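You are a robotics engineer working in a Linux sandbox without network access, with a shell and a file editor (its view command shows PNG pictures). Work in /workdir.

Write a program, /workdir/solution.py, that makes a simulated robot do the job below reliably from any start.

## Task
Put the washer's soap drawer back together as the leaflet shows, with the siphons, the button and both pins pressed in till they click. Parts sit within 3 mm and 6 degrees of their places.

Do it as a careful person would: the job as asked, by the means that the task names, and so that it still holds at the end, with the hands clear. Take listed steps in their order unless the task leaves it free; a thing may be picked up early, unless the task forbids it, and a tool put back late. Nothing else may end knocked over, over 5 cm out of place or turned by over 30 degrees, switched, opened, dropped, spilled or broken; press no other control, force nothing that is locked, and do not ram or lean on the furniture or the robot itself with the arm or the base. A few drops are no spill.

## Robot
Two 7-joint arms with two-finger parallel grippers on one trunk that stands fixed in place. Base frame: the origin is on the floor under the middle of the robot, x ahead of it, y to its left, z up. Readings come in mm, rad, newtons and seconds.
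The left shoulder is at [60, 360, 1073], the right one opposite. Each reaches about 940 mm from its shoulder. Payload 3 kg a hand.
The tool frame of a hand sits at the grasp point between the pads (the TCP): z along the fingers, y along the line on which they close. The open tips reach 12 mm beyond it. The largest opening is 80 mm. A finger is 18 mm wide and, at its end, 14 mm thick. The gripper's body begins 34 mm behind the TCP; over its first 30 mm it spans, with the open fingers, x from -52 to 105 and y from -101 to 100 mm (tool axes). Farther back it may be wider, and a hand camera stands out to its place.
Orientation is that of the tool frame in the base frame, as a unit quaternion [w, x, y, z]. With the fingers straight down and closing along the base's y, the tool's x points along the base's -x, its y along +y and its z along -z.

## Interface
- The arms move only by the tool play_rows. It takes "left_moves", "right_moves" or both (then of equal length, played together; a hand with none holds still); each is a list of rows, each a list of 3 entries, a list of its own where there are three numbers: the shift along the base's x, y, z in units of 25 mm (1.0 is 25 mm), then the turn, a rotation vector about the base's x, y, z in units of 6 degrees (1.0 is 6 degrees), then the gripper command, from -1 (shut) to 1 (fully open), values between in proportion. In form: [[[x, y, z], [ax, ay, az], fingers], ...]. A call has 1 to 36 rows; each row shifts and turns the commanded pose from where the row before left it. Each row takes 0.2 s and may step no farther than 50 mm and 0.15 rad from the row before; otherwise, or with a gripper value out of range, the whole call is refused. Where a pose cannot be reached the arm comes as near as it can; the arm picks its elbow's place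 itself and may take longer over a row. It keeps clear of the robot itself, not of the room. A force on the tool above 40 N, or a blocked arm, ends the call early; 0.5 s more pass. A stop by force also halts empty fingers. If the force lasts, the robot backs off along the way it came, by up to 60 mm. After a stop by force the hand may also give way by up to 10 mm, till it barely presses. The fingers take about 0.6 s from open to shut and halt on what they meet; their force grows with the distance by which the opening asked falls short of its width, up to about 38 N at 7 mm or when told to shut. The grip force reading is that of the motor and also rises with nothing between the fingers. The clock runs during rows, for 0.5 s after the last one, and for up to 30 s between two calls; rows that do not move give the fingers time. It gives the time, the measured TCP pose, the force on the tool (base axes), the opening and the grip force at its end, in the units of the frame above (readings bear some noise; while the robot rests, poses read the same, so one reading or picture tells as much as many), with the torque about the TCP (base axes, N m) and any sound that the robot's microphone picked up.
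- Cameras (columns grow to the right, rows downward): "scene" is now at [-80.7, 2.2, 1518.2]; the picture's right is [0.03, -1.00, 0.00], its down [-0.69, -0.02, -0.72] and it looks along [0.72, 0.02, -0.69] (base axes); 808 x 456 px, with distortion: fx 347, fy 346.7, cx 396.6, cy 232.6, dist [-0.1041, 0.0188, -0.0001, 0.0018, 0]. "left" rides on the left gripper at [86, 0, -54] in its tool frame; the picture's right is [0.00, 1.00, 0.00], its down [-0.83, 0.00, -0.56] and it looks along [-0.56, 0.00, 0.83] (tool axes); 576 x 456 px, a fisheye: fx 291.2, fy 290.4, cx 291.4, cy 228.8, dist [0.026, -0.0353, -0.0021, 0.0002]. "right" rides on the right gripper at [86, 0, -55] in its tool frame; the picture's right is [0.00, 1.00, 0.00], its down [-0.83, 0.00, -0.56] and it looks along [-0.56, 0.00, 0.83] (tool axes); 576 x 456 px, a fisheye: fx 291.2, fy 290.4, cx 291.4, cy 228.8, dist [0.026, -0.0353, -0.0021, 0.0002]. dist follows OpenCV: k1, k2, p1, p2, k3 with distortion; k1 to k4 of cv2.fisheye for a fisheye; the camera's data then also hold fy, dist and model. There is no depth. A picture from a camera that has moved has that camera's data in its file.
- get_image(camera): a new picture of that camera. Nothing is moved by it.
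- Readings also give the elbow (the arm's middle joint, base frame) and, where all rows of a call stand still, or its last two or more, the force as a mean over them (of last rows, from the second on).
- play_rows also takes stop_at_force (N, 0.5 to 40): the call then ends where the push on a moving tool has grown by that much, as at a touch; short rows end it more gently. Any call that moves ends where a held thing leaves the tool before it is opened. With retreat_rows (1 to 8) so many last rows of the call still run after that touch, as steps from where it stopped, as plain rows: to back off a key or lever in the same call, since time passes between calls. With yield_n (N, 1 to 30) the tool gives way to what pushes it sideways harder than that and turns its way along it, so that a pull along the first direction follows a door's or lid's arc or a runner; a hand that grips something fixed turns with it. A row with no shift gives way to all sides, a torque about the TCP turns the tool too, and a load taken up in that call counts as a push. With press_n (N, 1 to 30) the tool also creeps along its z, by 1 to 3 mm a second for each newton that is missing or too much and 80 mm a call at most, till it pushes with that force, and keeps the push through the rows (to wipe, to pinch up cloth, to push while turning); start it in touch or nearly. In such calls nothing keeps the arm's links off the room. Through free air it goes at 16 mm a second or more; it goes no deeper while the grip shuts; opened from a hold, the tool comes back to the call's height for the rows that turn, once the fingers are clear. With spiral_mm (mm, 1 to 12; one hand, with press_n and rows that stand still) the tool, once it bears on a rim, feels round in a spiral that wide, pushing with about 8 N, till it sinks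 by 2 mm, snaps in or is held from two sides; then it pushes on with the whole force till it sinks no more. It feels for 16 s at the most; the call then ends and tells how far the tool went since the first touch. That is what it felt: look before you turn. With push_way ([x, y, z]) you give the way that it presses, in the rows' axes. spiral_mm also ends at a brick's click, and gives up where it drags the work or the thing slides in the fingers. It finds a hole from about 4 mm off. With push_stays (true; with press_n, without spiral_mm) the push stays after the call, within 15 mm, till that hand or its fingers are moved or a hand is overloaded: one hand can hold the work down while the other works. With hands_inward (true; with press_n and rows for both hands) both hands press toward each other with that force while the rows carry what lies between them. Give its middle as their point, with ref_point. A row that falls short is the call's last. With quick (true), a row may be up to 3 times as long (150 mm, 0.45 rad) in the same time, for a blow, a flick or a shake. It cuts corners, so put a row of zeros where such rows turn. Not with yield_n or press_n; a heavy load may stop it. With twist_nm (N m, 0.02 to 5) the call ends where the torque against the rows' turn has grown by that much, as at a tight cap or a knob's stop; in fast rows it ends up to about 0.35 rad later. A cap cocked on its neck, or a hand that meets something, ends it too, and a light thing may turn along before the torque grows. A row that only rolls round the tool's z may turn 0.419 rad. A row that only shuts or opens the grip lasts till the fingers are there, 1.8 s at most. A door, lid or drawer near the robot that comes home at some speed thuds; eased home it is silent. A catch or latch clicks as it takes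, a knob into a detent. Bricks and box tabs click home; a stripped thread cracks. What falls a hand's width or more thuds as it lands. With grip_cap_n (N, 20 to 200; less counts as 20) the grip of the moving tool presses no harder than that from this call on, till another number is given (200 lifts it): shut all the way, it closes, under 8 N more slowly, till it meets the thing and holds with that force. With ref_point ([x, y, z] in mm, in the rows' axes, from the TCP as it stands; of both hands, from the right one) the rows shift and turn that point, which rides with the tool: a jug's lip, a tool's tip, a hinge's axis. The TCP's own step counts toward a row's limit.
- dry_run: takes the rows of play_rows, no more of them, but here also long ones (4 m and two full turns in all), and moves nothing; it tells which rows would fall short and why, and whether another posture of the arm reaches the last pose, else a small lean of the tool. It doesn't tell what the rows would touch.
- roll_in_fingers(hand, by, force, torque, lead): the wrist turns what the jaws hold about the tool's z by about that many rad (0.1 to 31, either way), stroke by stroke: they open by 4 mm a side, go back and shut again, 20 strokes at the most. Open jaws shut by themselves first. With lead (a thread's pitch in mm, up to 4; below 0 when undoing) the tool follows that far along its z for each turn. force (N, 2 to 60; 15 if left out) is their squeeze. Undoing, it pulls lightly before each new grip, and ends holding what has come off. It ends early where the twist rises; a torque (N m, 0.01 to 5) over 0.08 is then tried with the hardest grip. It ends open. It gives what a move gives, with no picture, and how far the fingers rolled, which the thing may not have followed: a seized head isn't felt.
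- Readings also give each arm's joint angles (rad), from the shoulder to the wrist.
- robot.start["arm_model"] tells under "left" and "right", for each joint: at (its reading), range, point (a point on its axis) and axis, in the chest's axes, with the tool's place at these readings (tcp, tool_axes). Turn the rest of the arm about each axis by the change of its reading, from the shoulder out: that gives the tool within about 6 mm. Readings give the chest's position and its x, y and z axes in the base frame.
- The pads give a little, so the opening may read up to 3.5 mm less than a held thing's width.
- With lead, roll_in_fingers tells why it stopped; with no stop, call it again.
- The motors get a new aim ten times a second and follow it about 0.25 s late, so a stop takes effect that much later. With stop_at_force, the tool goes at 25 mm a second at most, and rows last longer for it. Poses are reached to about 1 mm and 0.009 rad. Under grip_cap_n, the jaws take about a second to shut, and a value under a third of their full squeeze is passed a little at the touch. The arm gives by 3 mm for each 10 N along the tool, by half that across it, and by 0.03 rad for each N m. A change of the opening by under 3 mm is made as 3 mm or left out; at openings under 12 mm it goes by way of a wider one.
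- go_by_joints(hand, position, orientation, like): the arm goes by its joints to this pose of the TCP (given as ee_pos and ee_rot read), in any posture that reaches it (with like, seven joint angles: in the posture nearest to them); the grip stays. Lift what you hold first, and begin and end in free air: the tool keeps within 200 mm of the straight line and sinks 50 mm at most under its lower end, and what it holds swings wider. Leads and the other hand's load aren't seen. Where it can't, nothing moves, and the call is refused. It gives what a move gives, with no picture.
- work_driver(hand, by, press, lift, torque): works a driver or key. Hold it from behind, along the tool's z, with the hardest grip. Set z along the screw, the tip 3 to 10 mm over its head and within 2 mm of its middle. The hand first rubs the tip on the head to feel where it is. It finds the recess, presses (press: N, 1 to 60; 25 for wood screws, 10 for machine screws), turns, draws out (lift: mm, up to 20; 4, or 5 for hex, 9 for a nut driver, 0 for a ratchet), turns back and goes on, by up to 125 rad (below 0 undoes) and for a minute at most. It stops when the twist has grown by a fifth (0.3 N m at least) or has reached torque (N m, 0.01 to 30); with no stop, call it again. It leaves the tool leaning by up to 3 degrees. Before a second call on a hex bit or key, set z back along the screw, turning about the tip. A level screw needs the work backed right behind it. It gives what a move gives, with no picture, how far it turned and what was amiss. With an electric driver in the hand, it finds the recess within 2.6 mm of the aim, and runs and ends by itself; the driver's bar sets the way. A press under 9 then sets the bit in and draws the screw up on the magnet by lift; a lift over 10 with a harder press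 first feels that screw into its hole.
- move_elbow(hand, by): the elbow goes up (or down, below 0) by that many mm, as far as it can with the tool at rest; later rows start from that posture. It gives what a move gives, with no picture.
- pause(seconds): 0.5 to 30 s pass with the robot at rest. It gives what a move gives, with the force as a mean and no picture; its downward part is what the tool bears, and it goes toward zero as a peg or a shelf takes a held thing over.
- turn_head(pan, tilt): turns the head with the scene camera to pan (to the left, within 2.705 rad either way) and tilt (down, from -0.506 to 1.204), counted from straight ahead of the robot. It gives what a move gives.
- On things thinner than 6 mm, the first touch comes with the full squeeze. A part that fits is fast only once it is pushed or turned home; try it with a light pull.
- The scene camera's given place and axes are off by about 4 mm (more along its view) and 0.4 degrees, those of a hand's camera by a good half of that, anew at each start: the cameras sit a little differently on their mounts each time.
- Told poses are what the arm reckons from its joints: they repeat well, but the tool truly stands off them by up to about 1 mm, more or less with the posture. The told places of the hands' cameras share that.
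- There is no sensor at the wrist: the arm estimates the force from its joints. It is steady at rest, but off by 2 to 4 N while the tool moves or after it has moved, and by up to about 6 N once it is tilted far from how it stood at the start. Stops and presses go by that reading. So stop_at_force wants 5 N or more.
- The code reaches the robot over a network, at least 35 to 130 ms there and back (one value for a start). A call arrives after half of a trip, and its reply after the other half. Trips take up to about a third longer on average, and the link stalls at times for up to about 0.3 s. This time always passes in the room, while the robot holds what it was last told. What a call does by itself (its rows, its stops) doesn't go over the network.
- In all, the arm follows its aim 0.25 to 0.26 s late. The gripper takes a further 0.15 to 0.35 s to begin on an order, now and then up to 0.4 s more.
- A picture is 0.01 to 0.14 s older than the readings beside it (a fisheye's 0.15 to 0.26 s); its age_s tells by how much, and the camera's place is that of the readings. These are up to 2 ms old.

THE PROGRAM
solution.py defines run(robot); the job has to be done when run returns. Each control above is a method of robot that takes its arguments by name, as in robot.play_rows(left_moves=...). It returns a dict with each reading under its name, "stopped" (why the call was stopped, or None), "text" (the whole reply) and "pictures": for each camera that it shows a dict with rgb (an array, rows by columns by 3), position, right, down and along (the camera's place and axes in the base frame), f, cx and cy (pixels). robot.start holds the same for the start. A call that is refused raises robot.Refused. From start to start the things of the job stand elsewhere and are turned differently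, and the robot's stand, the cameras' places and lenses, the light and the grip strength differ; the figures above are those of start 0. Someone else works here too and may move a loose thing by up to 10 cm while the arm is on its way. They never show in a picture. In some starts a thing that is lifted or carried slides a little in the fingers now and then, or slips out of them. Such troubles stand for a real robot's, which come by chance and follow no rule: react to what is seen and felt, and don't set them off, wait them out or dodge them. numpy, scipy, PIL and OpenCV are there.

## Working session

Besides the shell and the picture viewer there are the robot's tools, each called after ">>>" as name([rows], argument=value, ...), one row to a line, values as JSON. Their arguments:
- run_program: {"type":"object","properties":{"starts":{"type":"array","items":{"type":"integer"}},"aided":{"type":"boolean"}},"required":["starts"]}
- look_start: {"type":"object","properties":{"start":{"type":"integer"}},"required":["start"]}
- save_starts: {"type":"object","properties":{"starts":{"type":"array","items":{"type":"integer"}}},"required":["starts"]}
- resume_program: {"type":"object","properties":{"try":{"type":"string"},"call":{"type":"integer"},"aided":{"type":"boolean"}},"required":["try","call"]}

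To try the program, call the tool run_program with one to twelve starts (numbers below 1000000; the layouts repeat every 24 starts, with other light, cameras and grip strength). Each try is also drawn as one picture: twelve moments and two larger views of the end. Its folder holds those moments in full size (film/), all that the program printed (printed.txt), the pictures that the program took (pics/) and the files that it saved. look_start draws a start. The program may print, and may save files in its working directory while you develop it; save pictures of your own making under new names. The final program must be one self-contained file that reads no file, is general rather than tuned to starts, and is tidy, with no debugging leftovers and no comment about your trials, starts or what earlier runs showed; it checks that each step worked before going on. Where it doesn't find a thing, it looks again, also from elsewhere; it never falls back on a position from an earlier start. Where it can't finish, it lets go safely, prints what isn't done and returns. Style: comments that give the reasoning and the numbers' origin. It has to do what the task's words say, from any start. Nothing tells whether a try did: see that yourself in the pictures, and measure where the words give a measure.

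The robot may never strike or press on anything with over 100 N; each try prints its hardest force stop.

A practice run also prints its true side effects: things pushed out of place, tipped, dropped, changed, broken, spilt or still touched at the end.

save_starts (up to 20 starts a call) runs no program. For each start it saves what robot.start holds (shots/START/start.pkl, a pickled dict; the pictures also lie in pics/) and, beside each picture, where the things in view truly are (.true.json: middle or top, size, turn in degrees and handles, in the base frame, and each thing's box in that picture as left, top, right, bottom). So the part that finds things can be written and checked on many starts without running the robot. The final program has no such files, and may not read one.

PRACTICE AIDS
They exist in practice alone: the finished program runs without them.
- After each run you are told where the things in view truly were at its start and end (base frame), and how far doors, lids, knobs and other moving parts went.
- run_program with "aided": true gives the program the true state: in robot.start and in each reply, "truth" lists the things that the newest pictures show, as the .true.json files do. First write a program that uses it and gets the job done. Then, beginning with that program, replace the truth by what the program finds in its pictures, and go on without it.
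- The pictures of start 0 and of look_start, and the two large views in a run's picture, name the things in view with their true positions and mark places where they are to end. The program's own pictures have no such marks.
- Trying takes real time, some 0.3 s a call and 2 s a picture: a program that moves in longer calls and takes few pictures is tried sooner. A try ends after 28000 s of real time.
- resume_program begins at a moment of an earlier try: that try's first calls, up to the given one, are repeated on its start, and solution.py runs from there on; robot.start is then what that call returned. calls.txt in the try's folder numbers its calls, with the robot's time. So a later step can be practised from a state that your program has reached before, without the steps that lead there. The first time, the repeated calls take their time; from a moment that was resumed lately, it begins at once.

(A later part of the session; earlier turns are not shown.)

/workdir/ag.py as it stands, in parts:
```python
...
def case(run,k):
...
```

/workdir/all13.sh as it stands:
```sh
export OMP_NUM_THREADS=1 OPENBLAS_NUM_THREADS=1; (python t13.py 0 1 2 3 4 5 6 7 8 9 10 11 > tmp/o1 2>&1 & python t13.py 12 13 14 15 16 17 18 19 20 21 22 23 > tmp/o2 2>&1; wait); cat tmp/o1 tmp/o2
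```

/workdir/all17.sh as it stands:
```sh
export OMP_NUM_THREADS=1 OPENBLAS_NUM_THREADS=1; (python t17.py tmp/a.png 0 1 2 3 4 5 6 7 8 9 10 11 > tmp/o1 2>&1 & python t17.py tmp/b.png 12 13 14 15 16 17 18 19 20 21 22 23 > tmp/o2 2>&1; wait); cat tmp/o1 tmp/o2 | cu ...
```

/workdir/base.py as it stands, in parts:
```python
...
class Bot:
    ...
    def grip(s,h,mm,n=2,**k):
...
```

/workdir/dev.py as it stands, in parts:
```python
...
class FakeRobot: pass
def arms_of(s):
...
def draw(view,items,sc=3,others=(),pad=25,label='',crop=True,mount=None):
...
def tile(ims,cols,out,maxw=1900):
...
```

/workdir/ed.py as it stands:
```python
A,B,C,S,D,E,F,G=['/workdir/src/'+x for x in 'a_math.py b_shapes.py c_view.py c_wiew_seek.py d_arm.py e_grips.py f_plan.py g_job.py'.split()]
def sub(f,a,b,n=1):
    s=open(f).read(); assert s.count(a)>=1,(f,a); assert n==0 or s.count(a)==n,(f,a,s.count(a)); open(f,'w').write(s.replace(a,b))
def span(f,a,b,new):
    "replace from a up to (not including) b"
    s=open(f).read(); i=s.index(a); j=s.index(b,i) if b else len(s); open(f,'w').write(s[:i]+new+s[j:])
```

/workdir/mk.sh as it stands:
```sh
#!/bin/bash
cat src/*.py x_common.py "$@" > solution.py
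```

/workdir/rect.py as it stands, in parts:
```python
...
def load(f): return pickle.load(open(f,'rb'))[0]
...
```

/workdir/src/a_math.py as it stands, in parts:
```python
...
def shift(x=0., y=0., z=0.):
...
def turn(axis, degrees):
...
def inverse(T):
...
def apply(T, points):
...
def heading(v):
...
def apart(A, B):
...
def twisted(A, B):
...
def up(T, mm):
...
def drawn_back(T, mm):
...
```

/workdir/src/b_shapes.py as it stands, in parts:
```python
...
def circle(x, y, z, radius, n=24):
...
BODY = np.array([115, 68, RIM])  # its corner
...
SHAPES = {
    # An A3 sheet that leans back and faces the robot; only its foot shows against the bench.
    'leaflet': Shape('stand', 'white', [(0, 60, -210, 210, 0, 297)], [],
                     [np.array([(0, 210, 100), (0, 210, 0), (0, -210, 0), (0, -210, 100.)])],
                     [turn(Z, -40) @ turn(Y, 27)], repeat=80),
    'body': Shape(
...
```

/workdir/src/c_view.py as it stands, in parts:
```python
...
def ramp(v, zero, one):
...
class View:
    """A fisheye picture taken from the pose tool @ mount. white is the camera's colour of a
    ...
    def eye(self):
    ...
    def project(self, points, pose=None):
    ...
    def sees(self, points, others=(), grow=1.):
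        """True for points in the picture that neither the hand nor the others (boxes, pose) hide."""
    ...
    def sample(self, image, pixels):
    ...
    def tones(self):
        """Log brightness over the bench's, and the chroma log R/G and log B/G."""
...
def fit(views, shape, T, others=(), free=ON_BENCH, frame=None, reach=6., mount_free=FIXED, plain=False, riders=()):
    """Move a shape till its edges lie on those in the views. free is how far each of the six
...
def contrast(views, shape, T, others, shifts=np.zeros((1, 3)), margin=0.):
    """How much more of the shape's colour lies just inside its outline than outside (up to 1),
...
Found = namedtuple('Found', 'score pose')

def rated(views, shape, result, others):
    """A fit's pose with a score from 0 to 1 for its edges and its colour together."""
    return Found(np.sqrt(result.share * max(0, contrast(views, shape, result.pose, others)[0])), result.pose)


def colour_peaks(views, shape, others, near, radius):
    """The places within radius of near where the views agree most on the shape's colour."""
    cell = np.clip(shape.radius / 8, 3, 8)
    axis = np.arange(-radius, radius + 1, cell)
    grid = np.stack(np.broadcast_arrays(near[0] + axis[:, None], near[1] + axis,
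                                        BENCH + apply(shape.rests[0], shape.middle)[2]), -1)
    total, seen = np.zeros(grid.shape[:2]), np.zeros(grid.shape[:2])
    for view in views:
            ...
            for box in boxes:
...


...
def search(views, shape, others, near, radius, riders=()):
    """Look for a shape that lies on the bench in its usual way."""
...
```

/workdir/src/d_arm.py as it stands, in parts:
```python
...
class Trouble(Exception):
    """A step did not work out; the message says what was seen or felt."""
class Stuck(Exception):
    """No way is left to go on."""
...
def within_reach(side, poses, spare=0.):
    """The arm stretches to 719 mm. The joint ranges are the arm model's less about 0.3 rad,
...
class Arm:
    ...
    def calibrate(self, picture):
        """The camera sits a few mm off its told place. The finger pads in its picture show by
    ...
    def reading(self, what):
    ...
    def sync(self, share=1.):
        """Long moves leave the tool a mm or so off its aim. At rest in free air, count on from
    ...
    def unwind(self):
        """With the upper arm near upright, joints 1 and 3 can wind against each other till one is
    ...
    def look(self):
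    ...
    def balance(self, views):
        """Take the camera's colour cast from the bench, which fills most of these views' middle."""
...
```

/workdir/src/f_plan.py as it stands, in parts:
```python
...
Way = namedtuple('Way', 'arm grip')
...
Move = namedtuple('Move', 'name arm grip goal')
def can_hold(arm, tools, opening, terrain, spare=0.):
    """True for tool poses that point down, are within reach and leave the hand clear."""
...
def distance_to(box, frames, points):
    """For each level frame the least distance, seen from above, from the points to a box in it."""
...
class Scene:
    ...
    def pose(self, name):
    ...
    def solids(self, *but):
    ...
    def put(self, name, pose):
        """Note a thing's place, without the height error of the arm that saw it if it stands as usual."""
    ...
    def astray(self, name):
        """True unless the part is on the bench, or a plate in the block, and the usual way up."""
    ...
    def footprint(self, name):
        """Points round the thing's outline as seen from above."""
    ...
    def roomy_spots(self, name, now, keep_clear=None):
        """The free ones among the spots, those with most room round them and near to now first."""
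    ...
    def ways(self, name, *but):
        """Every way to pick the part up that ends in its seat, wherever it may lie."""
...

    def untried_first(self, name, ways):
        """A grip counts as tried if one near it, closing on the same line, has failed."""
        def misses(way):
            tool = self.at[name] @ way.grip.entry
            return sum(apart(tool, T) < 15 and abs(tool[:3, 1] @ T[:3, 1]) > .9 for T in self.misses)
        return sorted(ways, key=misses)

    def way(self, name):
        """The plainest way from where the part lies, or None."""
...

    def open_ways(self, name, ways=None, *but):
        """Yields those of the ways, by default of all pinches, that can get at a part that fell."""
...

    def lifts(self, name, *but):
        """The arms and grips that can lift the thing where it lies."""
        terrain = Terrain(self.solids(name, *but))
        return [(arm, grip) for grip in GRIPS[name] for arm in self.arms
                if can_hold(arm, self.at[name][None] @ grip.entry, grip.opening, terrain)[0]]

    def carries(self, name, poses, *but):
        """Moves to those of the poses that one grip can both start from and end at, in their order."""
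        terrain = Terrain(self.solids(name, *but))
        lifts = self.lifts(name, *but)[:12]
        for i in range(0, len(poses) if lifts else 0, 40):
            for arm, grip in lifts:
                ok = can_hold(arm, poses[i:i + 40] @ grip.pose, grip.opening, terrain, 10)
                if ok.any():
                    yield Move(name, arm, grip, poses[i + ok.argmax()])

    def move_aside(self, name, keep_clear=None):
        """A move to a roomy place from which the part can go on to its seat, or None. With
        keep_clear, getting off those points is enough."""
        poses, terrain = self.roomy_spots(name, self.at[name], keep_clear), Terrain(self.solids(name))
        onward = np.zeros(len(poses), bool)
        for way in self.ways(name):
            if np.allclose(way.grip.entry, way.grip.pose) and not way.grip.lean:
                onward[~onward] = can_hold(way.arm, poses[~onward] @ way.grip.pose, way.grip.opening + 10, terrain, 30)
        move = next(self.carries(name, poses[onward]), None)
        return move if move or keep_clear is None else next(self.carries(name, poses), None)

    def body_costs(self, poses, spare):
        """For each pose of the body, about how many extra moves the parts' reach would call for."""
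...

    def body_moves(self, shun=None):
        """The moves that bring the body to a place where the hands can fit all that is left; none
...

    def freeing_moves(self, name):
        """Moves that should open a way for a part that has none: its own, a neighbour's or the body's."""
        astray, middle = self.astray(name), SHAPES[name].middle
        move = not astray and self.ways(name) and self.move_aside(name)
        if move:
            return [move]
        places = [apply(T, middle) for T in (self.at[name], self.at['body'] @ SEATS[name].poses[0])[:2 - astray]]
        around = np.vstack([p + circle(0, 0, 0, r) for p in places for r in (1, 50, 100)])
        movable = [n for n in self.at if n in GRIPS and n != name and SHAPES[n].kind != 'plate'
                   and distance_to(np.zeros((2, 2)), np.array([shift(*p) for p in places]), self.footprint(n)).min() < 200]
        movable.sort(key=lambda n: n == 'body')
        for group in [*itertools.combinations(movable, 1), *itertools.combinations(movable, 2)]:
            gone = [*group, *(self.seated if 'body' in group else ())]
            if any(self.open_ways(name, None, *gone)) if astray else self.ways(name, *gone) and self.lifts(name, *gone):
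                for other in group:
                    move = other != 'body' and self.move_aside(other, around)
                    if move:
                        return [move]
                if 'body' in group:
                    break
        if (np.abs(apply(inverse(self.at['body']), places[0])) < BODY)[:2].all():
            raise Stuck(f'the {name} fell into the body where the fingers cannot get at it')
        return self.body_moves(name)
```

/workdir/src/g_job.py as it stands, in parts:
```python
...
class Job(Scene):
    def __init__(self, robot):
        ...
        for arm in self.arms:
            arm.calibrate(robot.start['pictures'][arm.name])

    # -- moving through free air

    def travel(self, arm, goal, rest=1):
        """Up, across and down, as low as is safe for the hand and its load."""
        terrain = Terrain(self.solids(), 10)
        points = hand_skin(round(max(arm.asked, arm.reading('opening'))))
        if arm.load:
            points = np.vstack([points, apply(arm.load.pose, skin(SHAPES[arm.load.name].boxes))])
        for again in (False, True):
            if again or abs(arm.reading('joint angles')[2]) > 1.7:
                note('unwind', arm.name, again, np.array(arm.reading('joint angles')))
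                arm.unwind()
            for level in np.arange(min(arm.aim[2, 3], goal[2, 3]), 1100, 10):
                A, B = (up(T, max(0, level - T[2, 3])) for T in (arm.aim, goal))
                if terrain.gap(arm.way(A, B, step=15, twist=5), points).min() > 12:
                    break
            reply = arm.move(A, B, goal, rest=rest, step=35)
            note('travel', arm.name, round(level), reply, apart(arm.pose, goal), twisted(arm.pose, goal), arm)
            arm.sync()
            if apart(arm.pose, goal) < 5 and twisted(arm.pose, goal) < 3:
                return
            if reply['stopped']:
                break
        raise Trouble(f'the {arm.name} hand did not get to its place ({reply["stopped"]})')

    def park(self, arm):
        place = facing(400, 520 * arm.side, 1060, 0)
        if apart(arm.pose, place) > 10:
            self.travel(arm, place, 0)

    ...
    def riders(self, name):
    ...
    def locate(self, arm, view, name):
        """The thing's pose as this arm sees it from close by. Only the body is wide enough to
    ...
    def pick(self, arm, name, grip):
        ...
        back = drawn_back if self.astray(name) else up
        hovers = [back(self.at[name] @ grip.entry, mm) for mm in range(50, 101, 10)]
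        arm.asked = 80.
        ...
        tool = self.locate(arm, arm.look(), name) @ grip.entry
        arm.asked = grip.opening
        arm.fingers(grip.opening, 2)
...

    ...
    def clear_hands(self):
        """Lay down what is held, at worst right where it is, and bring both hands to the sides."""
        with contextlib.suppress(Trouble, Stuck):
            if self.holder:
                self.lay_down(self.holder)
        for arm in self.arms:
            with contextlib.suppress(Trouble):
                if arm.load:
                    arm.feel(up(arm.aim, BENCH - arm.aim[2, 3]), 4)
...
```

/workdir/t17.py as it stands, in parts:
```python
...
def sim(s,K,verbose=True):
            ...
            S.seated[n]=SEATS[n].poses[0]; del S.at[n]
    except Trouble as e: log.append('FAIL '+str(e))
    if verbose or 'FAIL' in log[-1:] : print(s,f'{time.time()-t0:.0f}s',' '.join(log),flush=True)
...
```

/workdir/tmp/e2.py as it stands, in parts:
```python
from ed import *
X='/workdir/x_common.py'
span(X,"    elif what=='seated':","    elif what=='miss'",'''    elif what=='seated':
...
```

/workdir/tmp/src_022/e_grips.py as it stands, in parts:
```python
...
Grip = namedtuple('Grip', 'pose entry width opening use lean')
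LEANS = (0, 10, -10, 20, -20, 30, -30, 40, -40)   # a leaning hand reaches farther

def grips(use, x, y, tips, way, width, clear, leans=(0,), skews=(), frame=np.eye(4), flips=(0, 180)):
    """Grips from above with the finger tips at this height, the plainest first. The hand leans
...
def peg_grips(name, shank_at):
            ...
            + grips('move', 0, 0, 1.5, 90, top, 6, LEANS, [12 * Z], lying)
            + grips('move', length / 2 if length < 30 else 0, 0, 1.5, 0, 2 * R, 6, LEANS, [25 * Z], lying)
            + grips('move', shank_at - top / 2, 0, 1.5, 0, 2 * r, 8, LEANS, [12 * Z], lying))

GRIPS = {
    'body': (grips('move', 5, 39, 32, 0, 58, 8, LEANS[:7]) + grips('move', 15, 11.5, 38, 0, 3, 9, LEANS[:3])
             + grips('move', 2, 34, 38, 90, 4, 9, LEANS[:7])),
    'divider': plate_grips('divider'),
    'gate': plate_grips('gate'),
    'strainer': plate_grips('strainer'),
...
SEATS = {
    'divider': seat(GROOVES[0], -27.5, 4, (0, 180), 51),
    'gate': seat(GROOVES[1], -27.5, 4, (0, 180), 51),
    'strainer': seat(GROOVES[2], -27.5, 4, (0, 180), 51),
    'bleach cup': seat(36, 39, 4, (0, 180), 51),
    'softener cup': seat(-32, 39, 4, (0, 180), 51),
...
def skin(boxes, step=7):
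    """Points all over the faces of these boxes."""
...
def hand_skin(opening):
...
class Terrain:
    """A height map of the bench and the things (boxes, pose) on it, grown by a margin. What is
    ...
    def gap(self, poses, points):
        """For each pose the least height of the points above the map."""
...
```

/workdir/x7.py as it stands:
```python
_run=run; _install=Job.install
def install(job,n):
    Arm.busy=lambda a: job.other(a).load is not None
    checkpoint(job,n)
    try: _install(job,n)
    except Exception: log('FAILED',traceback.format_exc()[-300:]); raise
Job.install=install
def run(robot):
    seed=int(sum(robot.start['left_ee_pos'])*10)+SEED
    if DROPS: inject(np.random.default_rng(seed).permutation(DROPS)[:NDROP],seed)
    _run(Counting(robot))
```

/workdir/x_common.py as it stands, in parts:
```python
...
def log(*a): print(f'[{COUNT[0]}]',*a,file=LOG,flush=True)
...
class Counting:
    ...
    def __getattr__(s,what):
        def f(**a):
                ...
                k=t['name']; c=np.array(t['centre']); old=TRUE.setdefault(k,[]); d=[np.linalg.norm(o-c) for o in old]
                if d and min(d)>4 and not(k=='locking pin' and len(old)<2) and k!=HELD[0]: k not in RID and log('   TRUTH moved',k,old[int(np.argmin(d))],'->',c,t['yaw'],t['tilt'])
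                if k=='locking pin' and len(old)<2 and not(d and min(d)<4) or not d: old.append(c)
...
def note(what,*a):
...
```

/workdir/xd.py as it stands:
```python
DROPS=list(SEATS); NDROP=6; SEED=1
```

```bash
cd /workdir && awk -F'[][]' '$2>=433 && $2<=437' runs/025_start30/log.txt | cut -c1-250; echo; awk -F'[][]' '$2>=528 && $2<=570' runs/025_start28/log.txt | cut -c1-170 | head -40; python sv.py 025_start30 0.9 2 82 83 84 85
```

```text
[433] AGAIN second pin v082 0.36 [789.9  87.1 748.1] tilt 92 in body [204.3 -12.9   8.1] true [(array([677.,  98., 797.]), 1), (array([672.,   1., 752.]), 92)]
[434]    >> stopped in row 8 (left hand): the force on the tool passed its limit at 40 N (the readings are from after the stop); the commanded pose is now the measured one
[434]    TRUTH moved leaflet [870.   8. 873.] -> [891.  13. 873.] -86.0 0
[434] travel left 815 42.6 2.0 [ 0.8  1.3 -0.9  1.   1.1  1.3  0.9]
[434] TROUBLE the left hand did not get to its place (stopped in row 8 (left hand): the force on the tool passed its limit at 40 N (the readings are from after the stop); the commanded pose is now the measured one)
[435]    >> stopped in row 4 (left hand): the force on the tool passed its limit at 40 N (the readings are from after the stop); the commanded pose is now the measured one
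[435]    TRUTH moved leaflet [891.  13. 873.] -> [905.  16. 873.] -89.0 0
[435] travel left 805 24.2 1.7 [ 0.8  1.3 -0.9  0.9  1.1  1.3  0.9]
[435] TROUBLE the left hand did not get to its place (stopped in row 4 (left hand): the force on the tool passed its limit at 40 N (the readings are from after the stop); the commanded pose is now the measured one)
[436]    >> stopped in row 3 (left hand): the force on the tool passed its limit at 47 N (the readings are from after the stop); the commanded pose is now the measured one
[436]    TRUTH moved leaflet [905.  16. 873.] -> [910.  19. 873.] -90.0 0
[436] travel left 805 17.3 4.2 [ 0.7  1.3 -0.9  0.9  1.1  1.3  0.9]
[436] TROUBLE the left hand did not get to its place (stopped in row 3 (left hand): the force on the tool passed its limit at 47 N (the readings are from after the stop); the commanded pose is now the measured one)
[437]    >> stopped in row 4 (left hand): the force on the tool passed its limit at 48 N (the readings are from after the stop); the commanded pose is now the measured one
[437] travel left 805 19.1 5.5 [ 0.8  1.3 -0.9  1.   1.1  1.2  0.9]
[437] TROUBLE the left hand did not get to its place (stopped in row 4 (left hand): the force on the tool passed its limit at 48 N (the readings are from after the stop); the commanded pose is now the measured one)

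[528] AGAIN second pin v116 0.77 [872.  -76.4 748.5] tilt 90 in body [-152.4  267.5    8.5] true [(array([601., 133., 796.]), 1), (array([872., -76., 748.]), 92)]
[531] locate body v120 0.84 0.84/845 [ 1.3 -0.2 -0.7  0.   0.   0.4]
[536] grasp body 57.7 58
[537]    TRUTH moved locking pin [601. 133. 796.] -> [601. 133. 816.] -78.0 1
[538]    TRUTH moved locking pin [872. -76. 748.] -> [721. -28. 812.] -3.0 1
[538]    TRUTH moved locking pin [721. -28. 812.] -> [872. -76. 748.] 43.0 92
[539]    TRUTH moved locking pin [872. -76. 748.] -> [721. -28. 812.] -3.0 1
[539]    TRUTH moved locking pin [721. -28. 812.] -> [872. -76. 748.] 43.0 92
[539] load body v121 0.14/318 [-0.  -0.  -0.4  0.1  0.1  0.1] 57.7
[540]    TRUTH moved locking pin [872. -76. 748.] -> [721. -28. 796.] -3.0 0
[540]    TRUTH moved locking pin [721. -28. 796.] -> [872. -76. 748.] 43.0 92
[541]    TRUTH moved locking pin [872. -76. 748.] -> [721. -28. 796.] -3.0 0
[541]    TRUTH moved locking pin [721. -28. 796.] -> [872. -76. 748.] 43.0 92
[542]    TRUTH moved locking pin [872. -76. 748.] -> [721. -28. 796.] -3.0 0
[542]    TRUTH moved locking pin [721. -28. 796.] -> [872. -76. 748.] 43.0 92
[543]    TRUTH moved locking pin [872. -76. 748.] -> [721. -28. 796.] -3.0 0
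[543]    TRUTH moved locking pin [721. -28. 796.] -> [872. -76. 748.] 43.0 92
[543] locate body v122 0.86 0.86/847 [ 0.1  0.7 -0.8  0.   0.  -0.3]
[544]    TRUTH moved locking pin [872. -76. 748.] -> [721. -28. 796.] -3.0 0
[544]    TRUTH moved locking pin [721. -28. 796.] -> [872. -76. 748.] 43.0 92
[544] travel left 843 1.5 0.1 [ 1.   1.2 -1.   1.3  1.   1.2  1.3]
[545]    TRUTH moved locking pin [872. -76. 748.] -> [721. -28. 796.] -3.0 0
[545]    TRUTH moved locking pin [721. -28. 796.] -> [872. -76. 748.] 43.0 92
[545] locate body v123 0.82 0.83/769 [-0.1  0.1  0.3  0.   0.   0.2]
[546]    TRUTH moved locking pin [872. -76. 748.] -> [721. -28. 796.] -3.0 0
[546]    TRUTH moved locking pin [721. -28. 796.] -> [872. -76. 748.] 43.0 92
[547]    TRUTH moved locking pin [872. -76. 748.] -> [721. -28. 796.] -3.0 0
[547]    TRUTH moved locking pin [721. -28. 796.] -> [872. -76. 748.] 43.0 92
[548]    TRUTH moved locking pin [872. -76. 748.] -> [721. -28. 796.] -3.0 0
[548]    TRUTH moved locking pin [721. -28. 796.] -> [872. -76. 748.] 43.0 92
[549]    TRUTH moved locking pin [872. -76. 748.] -> [721. -28. 796.] -3.0 0
[549]    TRUTH moved locking pin [721. -28. 796.] -> [872. -76. 748.] 43.0 92
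[550]    TRUTH moved locking pin [872. -76. 748.] -> [722. -28. 796.] -3.0 0
[550]    TRUTH moved locking pin [722. -28. 796.] -> [872. -76. 748.] 43.0 92
[550] grasp body 57.7 58
[551]    TRUTH moved locking pin [872. -76. 748.] -> [722. -28. 815.] -3.0 1
[551]    TRUTH moved locking pin [722. -28. 815.] -> [872. -76. 748.] 43.0 92
[552]    TRUTH moved locking pin [601. 133. 816.] -> [552. 101. 797.] -115.0 1
[552] travel left 799 8.6 0.6 [ 1.2  0.9 -0.8  1.7  0.8  0.9 -0.7]
[552] unwind left True [ 1.2  0.9 -0.8  1.7  0.8  0.9 -0.7]
```

View /workdir/tmp/a.png

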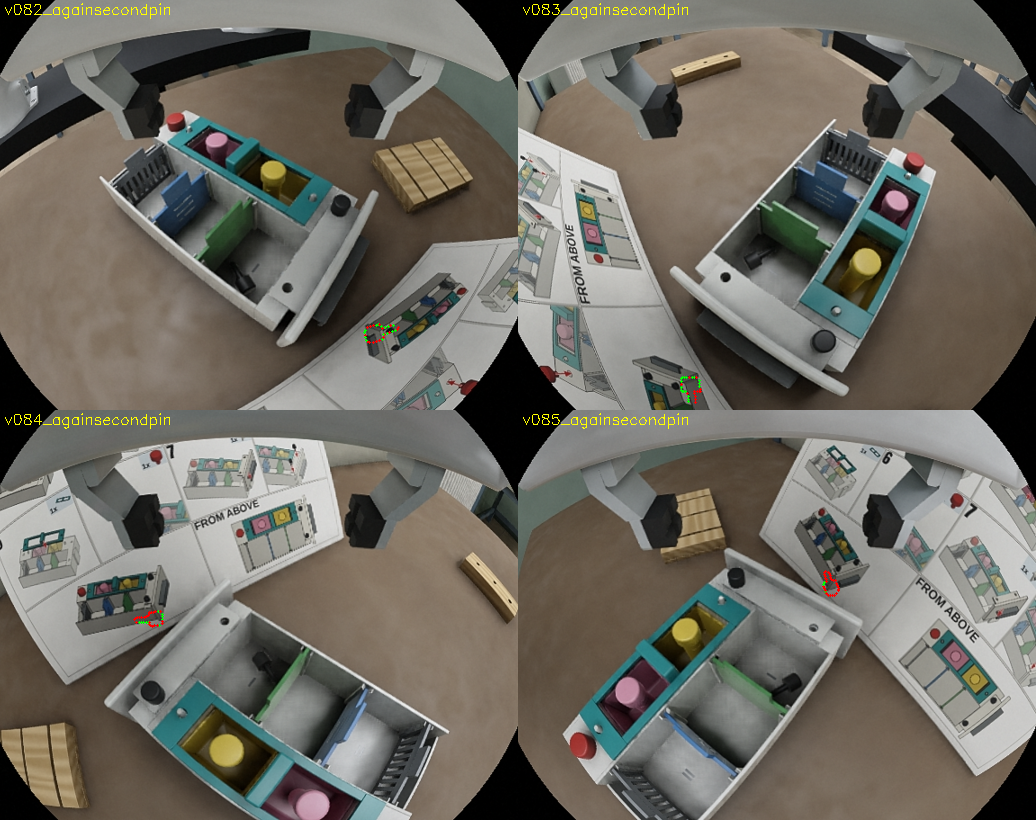

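```bash
cd /workdir && cat > t35.py <<'E'
from dev import *
import re
for d in sorted(glob.glob('runs/02[0-5]*')):
    f=d+'/cp_divider.pkl'
    if not os.path.exists(f): continue
    at=pickle.load(open(f,'rb'))[1]; T=at['leaflet']; s=int(d.split('start')[1])
    tr=[t for g in glob.glob(f'shots/{s%24}/pics/*.true.json') for t in (lambda j: j if isinstance(j,list) else j.get('things',j))(json.load(open(g))) if t['name']=='leaflet']
    print(d[5:],apply(T,(0,0,148)).round(),round(heading(T[:3,1])-90),tr[0]['centre'] if tr else None,tr[0]['yaw'] if tr else None, [l.strip()[:60] for l in open(d+'/log.txt') if 'found leaflet' in l])
E
python t35.py; cat t13.py; python - <<'E'
import pickle
for s in range(24):
    K=pickle.load(open(f'/workdir/tmp/known{s}.pkl','rb')); print(s,round(float(K['leaflet'][0]),2),end='; ')
E
```

```text
020_start10 [1010. -136.  872.] 2 None None []
020_start20 [939.  21. 872.] -3 None None []
020_start3 [927.  51. 872.] -3 [955.0, 50.0, 873.0] -92.0 []
020_start8 [969.  48. 872.] -1 None None []
021_start24 [1030.   54.  872.] 7 None None []
021_start27 [928.  52. 872.] -2 [955.0, 50.0, 873.0] -92.0 []
021_start29 [1029.  107.  872.] 0 None None []
021_start31 [999. -17. 872.] -2 None None []
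021_start33 [948.  -4. 872.] -8 None None []
021_start8 [969.  47. 872.] 0 None None []
022_start32 [968.  48. 872.] -1 None None []
022_start38 [887. -22. 872.] -1 None None []
024_start25 [1043.  -63.  872.] 1 None None []
024_start26 [897.  76. 872.] -1 None None []
024_start28 [1013.   81.  872.] -1 None None []
024_start30 [1076. -516.  872.] 0 [853.0, 16.0, 873.0] -90.0 []
025_start26 [898.  76. 872.] -1 None None []
025_start28 [1013.   81.  872.] -1 None None []
025_start30 [1076. -486.  872.] 0 [853.0, 16.0, 873.0] -90.0 []
025_start34 [1014. -136.  872.] 2 None None []
025_start36 [1049.  -39.  872.] 8 None None []
from dev import *
for s in map(int,sys.argv[1:]):
    t0=time.time(); A=arms_of(s); V=A['left'].survey+A['right'].survey; TT=true_things(s); known={}; out=[]
    for n,sh in SHAPES.items():
        J=Scene(list(A.values())); J.at={k:v[1] for k,v in known.items()}
        t=time.time(); sc,T=Job.search_block(J,V,n) if sh.kind=='plate' else search(V,sh,list(known.values()),(750,40),640)
        if T is None: out.append(f'{n} NONE'); continue
        known[n]=(sh.boxes,T); m=apply(T,sh.middle if n!='leaflet' else (85,0,43))
        c=[TT[k]['centre'] for k in (('pin 1','pin 2') if 'pin' in n and n!='pin holder' else (n,)) if k in TT]
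        e=min([np.linalg.norm((m-k)[:2]) for k in c]) if c else -1
        dy=((heading(T[:3,0])-TT[n]['yaw']-90*(n=='leaflet'))+sh.repeat/2)%sh.repeat-sh.repeat/2 if n in TT and sh.kind!='peg' else 0
        out.append(f"{n[:3]}{n[-3:] if ' ' in n else ''}{sc*100:.0f}"+(f" E{e:.0f}/{dy:.0f}" if e>(15 if n=="leaflet" else 4.5) or e<0 or abs(dy)>3 else ''))
    print(s,f"{time.time()-t0:.0f}s"," ".join(o for o in out if " " in o or int(o[-2:])<55 and o[-3:]!="100"),flush=True); pickle.dump(known,open(f'tmp/known{s}.pkl','wb'))Traceback (most recent call last):
  File "<stdin>", line 3, in <module>
TypeError: only length-1 arrays can be converted to Python scalars
```

```bash
cd /workdir && ls runs/025_start30/pics | head -24 | tr '\n' ' '; cat runs/025_start30/pics/$(ls runs/025_start30/pics | grep json | sed -n 4p) | head -c 600; echo; sed -n 12,60p dev.py
```

```text
000_left.json 000_left.png 000_right.json 000_right.png 000_scene.json 000_scene.png 005_left.json 005_left.png 007_left.json 007_left.png 010_left.json 010_left.png 012_left.json 012_left.png 016_right.json 016_right.png 018_right.json 018_right.png 022_right.json 022_right.png 024_right.json 024_right.png 029_left.json 029_left.png {"position": [528.0, 420.9, 1139.7], "right": [0.001, 1.0, -0.003], "down": [0.9687, -0.0002, 0.2479], "along": [0.2479, -0.0031, -0.9687], "f": 291.2, "cx": 291.4, "cy": 228.8, "fy": 290.4, "dist": [0.026, -0.0353, -0.0021, 0.0002], "model": "fisheye", "age_s": 0.192}
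    return A
def ldview(f,arm):
    p,r=pickle.load(open(f,'rb')); arm.readings.update(r); v=arm.view(p); v.r=r; return v
def draw(view,items,sc=3,others=(),pad=25,label='',crop=True,mount=None):
    im=cv2.resize(np.ascontiguousarray(view.picture['rgb'][:,:,::-1]),None,fx=sc,fy=sc,interpolation=cv2.INTER_CUBIC); allp=[]
    for shape,T in items:
        pts,px,n,s=visible_edges(view,shape,T,others)
        if len(px)<1: continue
        m,c=find_edges(view,shape.colour,px,n,2.); allp.append(px)
        for u,mm,cc in zip(px,m,c):
            cv2.circle(im,tuple(np.round((u+.5)*sc-.5).astype(int)),1,(0,255,0) if cc>.2 and abs(mm)<1.2 else (0,0,255),-1)
    if allp and crop:
        a=np.vstack(allp); lo=np.maximum((a.min(0)-pad)*sc,0).astype(int); hi=((a.max(0)+pad)*sc).astype(int); im=im[lo[1]:hi[1],lo[0]:hi[0]]
    im=im[::-1,::-1].copy(); cv2.putText(im,label,(4,14),0,.5,(0,255,255),1); return im
def tile(ims,cols,out,maxw=1900):
    H=max(i.shape[0] for i in ims); W=max(i.shape[1] for i in ims)
    ims=[cv2.copyMakeBorder(i,0,H-i.shape[0],0,W-i.shape[1],0) for i in ims]
    while len(ims)%cols: ims.append(ims[0]*0)
    o=np.vstack([np.hstack(ims[i:i+cols]) for i in range(0,len(ims),cols)])
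    if o.shape[1]>maxw: o=cv2.resize(o,None,fx=maxw/o.shape[1],fy=maxw/o.shape[1],interpolation=cv2.INTER_AREA)
    cv2.imwrite(out,o)
def at(x,y,yaw,z=740): return shift(x,y,z)@turn(Z,yaw)
def pfit(views,make,p0,T,others=(),free=ON_BENCH,reach=3,frame=None):
    """fit shape parameters by coordinate search on the robust edge miss"""
    p=np.array(p0,float)
    def cost(p,T):
        sh=make(*p); c=0;n=0
        for v in views:
            pts,px,nm,s=visible_edges(v,sh,T,others)
            if len(px)<3: continue
            m,cl=find_edges(v,sh.colour,px,nm,2.5); m=m-.15
            c+=np.sum(np.where(cl>.1,np.log1p((m/.4)**2),3.)); n+=len(m)
        return c/max(n,1)
    for step in (1.,.5,.5,.25,.25,.1):
        T=fit(views,make(*p),T,others,free=free,reach=reach,frame=frame).pose; reach=1.5
        best=cost(p,T)
        for k in range(len(p)):
            for sg in (1,-1):
                while True:
                    q=p.copy(); q[k]+=sg*step; c=cost(q,T)
                    if c<best-1e-3: best,p=c,q
                    else: break
    f=fit(views,make(*p),T,others,free=free,reach=1.5,frame=frame)
    return p,f,best
def rect(view,T,ur,vr,sc=8,grid=5,gain=1,label=''):
    """ortho view of the plane z=0 of T"""
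    u=np.arange(ur[0]*sc,ur[1]*sc)/sc; v=np.arange(vr[1]*sc,vr[0]*sc,-1)/sc
    P=np.zeros((len(v),len(u),3)); P[...,0]=u[None]; P[...,1]=v[:,None]
    m=view.project(apply(T,P)).astype(np.float32)
```

```bash
cd /workdir && cat >> dev.py <<'E'
def run_survey(d):
    "the eight survey views of a run, from its saved pictures (camera as told)"
    V=[]; fs=[f for f in sorted(glob.glob(f'/workdir/runs/{d}/pics/*.json')) if not os.path.basename(f).startswith('000') and 'true' not in f][:8]
    for h in ('left','right'):
        white=np.array([0,0,4.7]); own=[]
        for f in [f for f in fs if h in os.path.basename(f)]:
            p=json.load(open(f)); p['rgb']=cv2.imread(f[:-4]+'png')[:,:,::-1].copy()
            told=shift(*p['position']); told[:3,:3]=Rotation.from_matrix(np.array([p[k] for k in ('right','down','along')]).T).as_matrix()
            mount=shift(86,0,-54); mount[:3,:3]=Rotation.from_matrix(np.array([[0,1,0],[-.829,0,-.559],[-.559,0,.829]]).T).as_matrix()
            own.append(View(p,told@inverse(mount),mount,80,white))
        a=FakeRobot(); a.white=white; Arm.balance(a,own); V+=own
    return V
E
cat > t36.py <<'E'
from dev import *
V=run_survey('025_start30'); sh=SHAPES['leaflet']; f=search(V,sh,[],(750,40),640); print(f.score,f.pose[:3,3],colour_peaks(V,sh,[],(750,40),640))
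T=shift(853-28-67,16,740)@turn(Y,27); r=fit(V,sh,T,reach=10); print(rated(V,sh,r,[]).score,r.pose[:3,3])
tile([draw(v,[(sh,f.pose),(sh,r.pose)],.6,crop=False) for v in V],4,'tmp/a.png')
E
python t36.py
```

```text
0.7200085895929605 [756.9   17.65 741.28] [[ 838.     32.    784.55]
 [ 646.     16.    784.55]
 [ 590.     -8.    784.55]
 [ 390.    680.    784.55]
 [ 662.   -208.    784.55]
 [1014.   -408.    784.55]]
0.806581225445206 [757.08  17.21 741.93]
```

View /workdir/tmp/a.png

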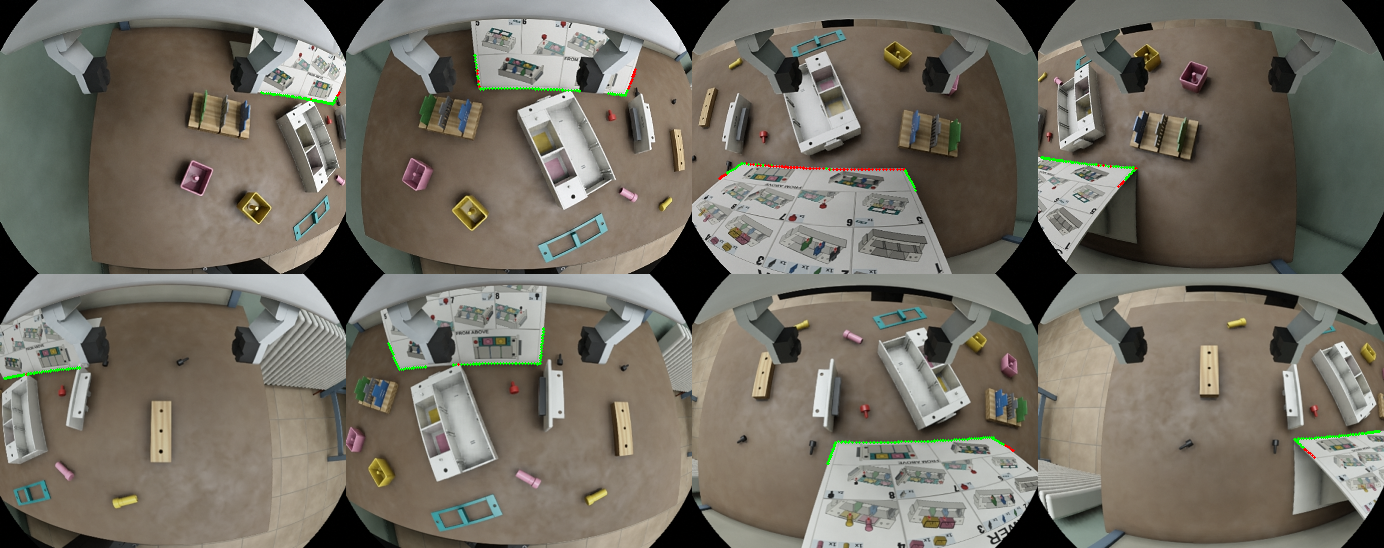

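```bash
cd /workdir && cat > t37.py <<'E'
from dev import *
sh=SHAPES['leaflet']
def printed(V,T):
    g=apply(T,np.stack(np.meshgrid([0.],np.arange(-190,191,8.),np.arange(15,200,8.)),-1).reshape(-1,3)); out=[]
    for v in V:
        ok=v.sees(g)
        if ok.sum()>50:
            L=v.tones()[0].astype(np.float32); d=np.abs(v.sample(L,v.project(g[ok])[None])-v.sample(L,v.project(g[ok]+5*(T[:3,1]+T[:3,2]))[None]))[0]; out.append(d>.2)
    return np.mean(np.concatenate(out)) if out else 0
def cands(V,tag):
    res=[]
    for p in colour_peaks(V,sh,[],(750,40),640):
        f=search(V,sh,[],p,9)
        if f.score>.25: res.append((f.score,f.pose[:2,3].round(),printed(V,f.pose)))
    print(tag,' | '.join(f'{s:.2f} {p[0]:.0f},{p[1]:.0f} p{q:.2f}' for s,p,q in sorted(res,key=lambda r:-r[0])[:3]),flush=True)
for a in sys.argv[1:]:
    if '_' in a: cands(run_survey(a),a)
    else: A=arms_of(int(a)); cands(A['left'].survey+A['right'].survey,a)
E
export OMP_NUM_THREADS=1 OPENBLAS_NUM_THREADS=1; (python t37.py 0 1 2 3 4 5 6 7 8 9 10 11 025_start30 024_start30 025_start28 > tmp/o1 2>&1 & python t37.py 12 13 14 15 16 17 18 19 20 21 22 23 025_start36 025_start34 025_start26 > tmp/o2 2>&1; wait); cat tmp/o1 tmp/o2
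```

```text
0 0.73 961,47 p0.19 | 0.69 966,47 p0.23 | 0.69 966,47 p0.23
1 0.94 978,-61 p0.19 | 0.93 978,-62 p0.19 | 0.30 658,110 p0.13
2 0.93 831,77 p0.22 | 0.88 831,77 p0.22 | 0.53 450,670 p0.00
3 0.96 860,54 p0.26 | 0.83 860,54 p0.26 | 0.32 893,-735 p0.54
4 0.82 946,82 p0.24 | 0.60 945,46 p0.23 | 0.37 912,-761 p0.50
5 0.92 961,107 p0.20 | 0.88 962,106 p0.19
6 0.86 758,18 p0.21 | 0.85 1009,-484 p0.07
7 0.81 935,-17 p0.19 | 0.81 934,-17 p0.20 | 0.66 933,-51 p0.24
8 0.97 902,48 p0.23 | 0.93 902,48 p0.23
9 0.94 882,5 p0.22 | 0.93 882,6 p0.21 | 0.90 882,5 p0.22
10 0.77 943,-138 p0.22 | 0.77 943,-138 p0.22 | 0.62 945,-139 p0.23
11 0.94 853,241 p0.23 | 0.93 853,241 p0.24 | 0.92 853,241 p0.24
025_start30 0.72 1010,-517 p0.06 | 0.72 757,18 p0.21
024_start30 0.81 757,18 p0.21 | 0.73 1009,-508 p0.07
025_start28 0.78 948,87 p0.21 | 0.70 949,83 p0.21 | 0.31 917,-725 p0.45
12 0.65 987,-46 p0.17 | 0.59 988,-49 p0.17
13 0.83 974,175 p0.21 | 0.83 974,175 p0.21 | 0.37 939,-730 p0.56
14 0.89 819,-20 p0.20 | 0.82 819,-21 p0.20 | 0.41 561,672 p0.00
15 0.92 864,-11 p0.21 | 0.85 864,-11 p0.21 | 0.32 894,-676 p0.43
16 0.97 951,87 p0.19 | 0.92 950,87 p0.19 | 0.37 914,-738 p0.44
17 0.69 912,-82 p0.26 | 0.69 912,-82 p0.26 | 0.69 912,-82 p0.26
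18 0.86 891,6 p0.22 | 0.86 891,6 p0.21 | 0.77 890,7 p0.23
19 0.89 944,-18 p0.22 | 0.84 945,-17 p0.22 | 0.83 945,-17 p0.22
20 0.80 872,25 p0.24 | 0.79 873,23 p0.24
21 0.96 879,83 p0.21 | 0.95 879,83 p0.21 | 0.35 518,777 p0.00
22 0.81 855,77 p0.21 | 0.78 855,77 p0.21 | 0.44 872,-737 p0.31
23 0.92 872,-81 p0.22 | 0.92 872,-81 p0.23 | 0.29 626,61 p0.13
025_start36 0.73 981,-47 p0.21 | 0.64 985,-46 p0.20
025_start34 0.61 944,-140 p0.18 | 0.61 944,-140 p0.18 | 0.60 944,-140 p0.18
025_start26 0.77 834,77 p0.21 | 0.52 832,0 p0.22 | 0.37 345,666 p0.00
```

```bash
cd /workdir && awk -F'[][]' '$2>=551 && $2<=568' runs/025_start28/log.txt | grep -v "locking pin" | cut -c1-190 | head -30; cat > t38.py <<'E'
from ag import *
n,J,V,t,f,place=case('025_start28',116); J.put(n,f.pose); print(J.astray(n),J.way(n),len(J.ways(n)),len(J.lifts(n)),J.move_aside(n))
T=J.at[n]; ter=Terrain(J.solids(n))
for g in GRIPS[n]:
    for arm in J.arms:
        tool=(T@g.entry)[None]
        if within_reach(arm.side,tool)[0]: print(arm.name,g.use,g.width,g.lean,ter.gap(tool,hand_skin(round(g.opening))).round(1),end='; ')
print(); print([(w.arm.name,round(w.grip.width),w.grip.lean) for w in list(J.open_ways(n))[:5]])
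E
python t38.py
```

```text
[552] travel left 799 8.6 0.6 [ 1.2  0.9 -0.8  1.7  0.8  0.9 -0.7]
[552] unwind left True [ 1.2  0.9 -0.8  1.7  0.8  0.9 -0.7]
[555]    >> stopped in row 15 (left hand): the held thing left the tool; the commanded pose is now the measured one
[557] TROUBLE the body slipped out of the fingers
[562] travel left 930 0.6 0.2 [ 1.1  0.7 -0.8  1.7  0.6  1.  -0.4]
[564] travel left 930 0.7 0.1 [ 1.3  0.8 -1.1  1.7  0.8  1.1  1. ]
[565] AGAIN body v124 0.60 [664.3  51.1 766.4] tilt 0 in body [ 39.1 -30.2  26.4] true [(array([664.,  51., 772.]), 0)]
[568] locate body v128 0.38 0.38/853 [ 1.3  0.  -1.4  0.   0.   0. ]
[568] TROUBLE the body was not where it had been
False None 10 0 None
right move 33.0 -30 [-0.3]; right move 33.0 -40 [-18.2]; right move 33.0 -30 [-0.4]; right move 33.0 -40 [-17.3]; right move 33.0 -40 [-18.9]; 
[('right', 13, 30), ('right', 13, 45), ('right', 13, 30), ('right', 13, 30), ('right', 13, 30)]
```

```bash
cd /workdir && cat > tmp/e4.py <<'E'
from ed import *
span(C,"def rated(views","def colour_peaks",'''def printed(views, T):
    """From 0 to 1 for print on a sheet at T. The leaflet shows a step at a fifth of its points,
    the wall behind the bench, whose edge can pass for its foot, at a twentieth."""
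    points = apply(T, list(itertools.product([0], range(-190, 191, 8), range(15, 200, 8))))
    steps = [False]
    for view in views:
        seen = points[view.sees(points)]
        if len(seen):
            here, beside = view.sample(view.tones()[0], view.project(np.array([seen, seen + 5 * (T[:3, 1] + T[:3, 2])])))
            steps += list(np.abs(here - beside) > .2)
    return ramp(np.mean(steps), .03, .15)


def rated(views, shape, result, others):
    """A fit's pose with a score from 0 to 1 for its edges and its colour together."""
    score = np.sqrt(result.share * max(0, contrast(views, shape, result.pose, others)[0]))
    return Found(score * (printed(views, result.pose) if shape is SHAPES['leaflet'] else 1), result.pose)


''')
sub(E,"LEANS = (0, 10, -10, 20, -20, 30, -30, 40, -40)","LEANS = (0, 10, -10, 20, -20, 30, -30, 25, -25, 40, -40)")
sub(E,"            + grips('move', length / 2 if length < 30 else 0, 0, 1.5, 0, 2 * R, 6, LEANS, [25 * Z], lying)\n","            + grips('move', length / 2, 0, 1.5, 0, 2 * R, 6, LEANS, [25 * Z], lying)\n")
span(F,"    def untried_first(","    def way(self",'''    def untried_first(self, name, ways):
        """A grip counts as tried if one near it, closing on the same line, has failed. Twice is enough."""
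        tools = [self.at[name] @ way.grip.entry for way in ways]
        misses = [sum(apart(tool, T) < 15 and abs(tool[:3, 1] @ T[:3, 1]) > .9 for T in self.misses) for tool in tools]
        return [ways[i] for i in np.argsort(misses, kind='stable') if misses[i] < 2]

''')
span(F,"    def lifts(self","    def body_costs",'''    def lifts(self, name, *but):
        """The arms and grips that can lift the thing where it lies."""
        terrain = Terrain(self.solids(name, *but))
        return [way for way in self.untried_first(name, [Way(arm, grip) for grip in GRIPS[name] for arm in self.arms])
                if can_hold(way.arm, self.at[name][None] @ way.grip.entry, way.grip.opening, terrain)[0]]

    def carries(self, name, poses, *but, pinch=False):
        """Moves to those of the poses that one grip can both start from and end at, in their order."""
        terrain = Terrain(self.solids(name, *but))
        lifts = list(itertools.islice(self.open_ways(name) if pinch else self.lifts(name, *but), 12))
        for i in range(0, len(poses) if lifts else 0, 40):
            for arm, grip in lifts:
                ok = can_hold(arm, up(poses[i:i + 40] @ grip.pose, 3 * pinch), grip.opening, terrain, 10)
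                if ok.any():
                    yield Move(name, arm, grip, poses[i + ok.argmax()])

    def move_aside(self, name, keep_clear=None, pinch=False):
        """A move to a roomy place from which the part can go on to its seat, or None. With
        keep_clear, getting off those points is enough."""
        poses, terrain = self.roomy_spots(name, self.at[name], keep_clear), Terrain(self.solids(name))
        onward = np.zeros(len(poses), bool)
        for way in self.ways(name):
            if np.allclose(way.grip.entry, way.grip.pose) and not way.grip.lean:
                onward[~onward] = can_hold(way.arm, poses[~onward] @ way.grip.pose, way.grip.opening + 10, terrain, 30)
        move = next(self.carries(name, poses[onward], pinch=pinch), None)
        return move if move or keep_clear is None else next(self.carries(name, poses), None)

''')
span(F,"    def freeing_moves(",None,'''    def freeing_moves(self, name):
        """Moves that should open a way for a part that has none: its own, a neighbour's or the body's."""
        astray, seatable = self.astray(name), self.ways(name)
        if not astray and seatable and (move := self.move_aside(name)):
            return [move]
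        places = [apply(T, SHAPES[name].middle) for T in (self.at[name], self.at['body'] @ SEATS[name].poses[0])]
        places = places[:1] if astray else places
        around = np.vstack([p + circle(0, 0, 0, r) for p in places for r in (1, 50, 100)])
        movable = [n for n in self.at if n in GRIPS and n != name and SHAPES[n].kind != 'plate'
                   and distance_to(np.zeros((2, 2)), np.array([shift(*p) for p in places]), self.footprint(n)).min() < 200]
        movable.sort(key=lambda n: n == 'body')
        body_in_way = not seatable
        for group in [*itertools.combinations(movable, 1), *itertools.combinations(movable, 2)]:
            gone = [*group, *(self.seated if 'body' in group else ())]
            if any(self.open_ways(name, None, *gone)) if astray else self.ways(name, *gone) and self.lifts(name, *gone):
                for other in group:
                    if other != 'body' and (move := self.move_aside(other, around)):
                        return [move]
                if 'body' in group:
                    body_in_way = True
                    break
        inside = (np.abs(apply(inverse(self.at['body']), places[0])) < BODY)[:2].all()
        if body_in_way and not inside:
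            return self.body_moves(name)
        if not astray and (move := self.move_aside(name, pinch=True)):
            return [move]
        raise Stuck(f'the {name} lies where the fingers cannot get at it')

''')
span(G,"    def travel(self","    def park(",'''    def travel(self, arm, goal, rest=1):
        """Up, across and down, as low as is safe for the hand and its load."""
        terrain = Terrain(self.solids(), 10)
        points = hand_skin(round(max(arm.asked, arm.reading('opening'))))
        if arm.load:
            for shape, on in [(SHAPES[arm.load.name], np.eye(4)), *self.riders(arm.load.name)]:
                points = np.vstack([points, apply(arm.load.pose @ on, skin(shape.boxes))])
        for attempt in range(3):
            if attempt == 2 or abs(arm.reading('joint angles')[2]) > 1.7:
                note('unwind', arm.name, attempt, np.array(arm.reading('joint angles')))
                arm.unwind()
            for level in np.arange(min(arm.aim[2, 3], goal[2, 3]), 1100, 10):
                A, B = (up(T, max(0, level - T[2, 3])) for T in (arm.aim, goal))
                if terrain.gap(arm.way(A, B, step=15, twist=5), points).min() > 12:
                    break
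            reply = arm.move(A, B, goal, rest=rest, step=35)
            note('travel', arm.name, round(level), reply, apart(arm.pose, goal), twisted(arm.pose, goal), arm)
            arm.sync()
            if reply['stopped']:
                arm.move(drawn_back(arm.aim, 50), step=10)
                self.bumps += 1
                raise (Trouble if self.bumps < 3 else Stuck)(f'the {arm.name} hand met something on its way')
            if apart(arm.pose, goal) < 5 and twisted(arm.pose, goal) < 3:
                return
        raise Trouble(f'the {arm.name} hand did not get to its place')

''')
sub(G,'''            arm.calibrate(robot.start['pictures'][arm.name])
''','''            arm.calibrate(robot.start['pictures'][arm.name])
        self.bumps = 0   # how often a hand has met something that is not on the map
''')
span(G,"        hovers = [back(","        arm.asked = grip.opening",'''        tool = self.at[name] @ grip.entry
        hovers = [back(tool, mm) for mm in range(50, 101, 10)]
        arm.asked = 80.
        try:
            self.travel(arm, hovers[np.argmax(Terrain(self.solids()).gap(hovers, hand_skin(80)) > 0)])
        except Trouble:
            self.misses.append(tool)
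            raise
        tool = self.locate(arm, arm.look(), name) @ grip.entry
''')
sub(G,'''        with contextlib.suppress(Trouble):
                if arm.load''','''        with contextlib.suppress(Trouble, Stuck):
                if arm.load''')
sub('/workdir/t17.py','except Trouble as e','except (Trouble,Stuck) as e')
sub('/workdir/x_common.py',"if d and min(d)>4 and not(k=='locking pin' and len(old)<2) and k!=HELD[0]:","if d and min(d)>4 and k!='locking pin' and k!=HELD[0]:")
E
python tmp/e4.py; cat tmp/o1 > /dev/null; bash all17.sh > tmp/plan_new; cat tmp/plan_new | cut -c1-200; python t38.py | head -1 | cut -c1-100
```

```text
0 4s [cov lw12] [bod rw58/20 687,36,-89] fro/20
1 3s [cov lw12] [bod lw58 687,71,-143] gat/3s str/3s [sofhon rw54] [but rw29/10] [firpin rw6/30]
2 2s [bod rw58 651,51,158] [blehon rw54s] sofhons
3 2s [bod lw58 695,231,-173] [sofhon lw18] [but rw29]
4 2s [bod lw58 704,179,-177] sofhons fro/4s [firpin rw33/25]
5 2s [cov lw12] [bod lw58 644,46,169] blehons [sofhon rw54] [but rw29]
6 4s [bod lw58 582,54,-172] str/1 [fro rw8] [but lw22] [firpin rw33/10]
7 2s [sofcup rw10] [bod rw58/20 659,-35,-98] [but rw29s] fro/30 [firpin lw33/10]
8 2s cov/10 [secpin rw33]
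9 2s [bod lw58 633,-14,-154] [firpin rw33/10] secpins
10 1s [bod lw4/20 680,141,-84] [but rw29]
11 1s [bod lw58 598,117,-116]
12 10s [blecup lw10] [bod rw58 689,129,153] [blehon rw54] [but rw29] firpins
13 4s [bod lw58 743,130,-106] [sofcup lw62/20] [blehon rw54] [sofhon lw54/10] [fro rw8] [but rw29/40] [secpin lw33/10]
14 2s [but rw29/20] [firpin lw33]
15 2s [bod lw58/20 665,180,-74] [but rw29/20] secpins
16 3s [bod lw58/10 749,155,84] [blehon rw54/10] [sofhon rw54/10] [firpin rw33] secpins
17 2s [bod lw58 675,133,-71] [sofhon rw54] [but lw29] fro/4s
18 2s [bod rw58 699,25,-120] [blehon rw54] [secpin rw33]
19 2s [cov lw12] [bod lw58 692,105,-149] [sofcup lw50/10] [blehon rw54] sofhons buts
20 2s [sofcup lw50/20] [blehon lw54] [sofhon rw54] buts
21 2s [bod lw58 617,-35,-100] [sofhon rw54] [secpin rw16]
22 4s [sofhon rw54] [but lw29] [bod lw58 540,140,-161]
23 3s [bod lw58 680,46,-98] [sofcup lw50/10] [sofhon rw54] [but rw29/10]
False None 10 0 None
```

```bash
cd /workdir && cat >> t38.py <<'E'
m=J.freeing_moves(n)[0]; print(m.name,m.arm.name,m.grip.use,m.grip.width,m.grip.lean,m.grip.pose[:3,3],m.goal[:3,3])
E
python t38.py | tail -1; bash all13.sh | grep -E "lea|NONE" | cut -c1-100; export OMP_NUM_THREADS=1; python t37.py 6 025_start30 025_start34; echo "DROPS=list(SEATS); NDROP=6; SEED=2" > xd.py; ./mk.sh xd.py x7.py; cp -r src tmp/src_026
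```

```text
second pin right pinch 12.90000000000001 30 [-13.19  -7.6   26.55] [ 784.57 -130.21  748.  ]
6 0.86 758,18 p0.21
025_start30 0.72 757,18 p0.21
025_start34 0.61 944,-140 p0.18 | 0.61 944,-140 p0.18 | 0.60 944,-140 p0.18
```

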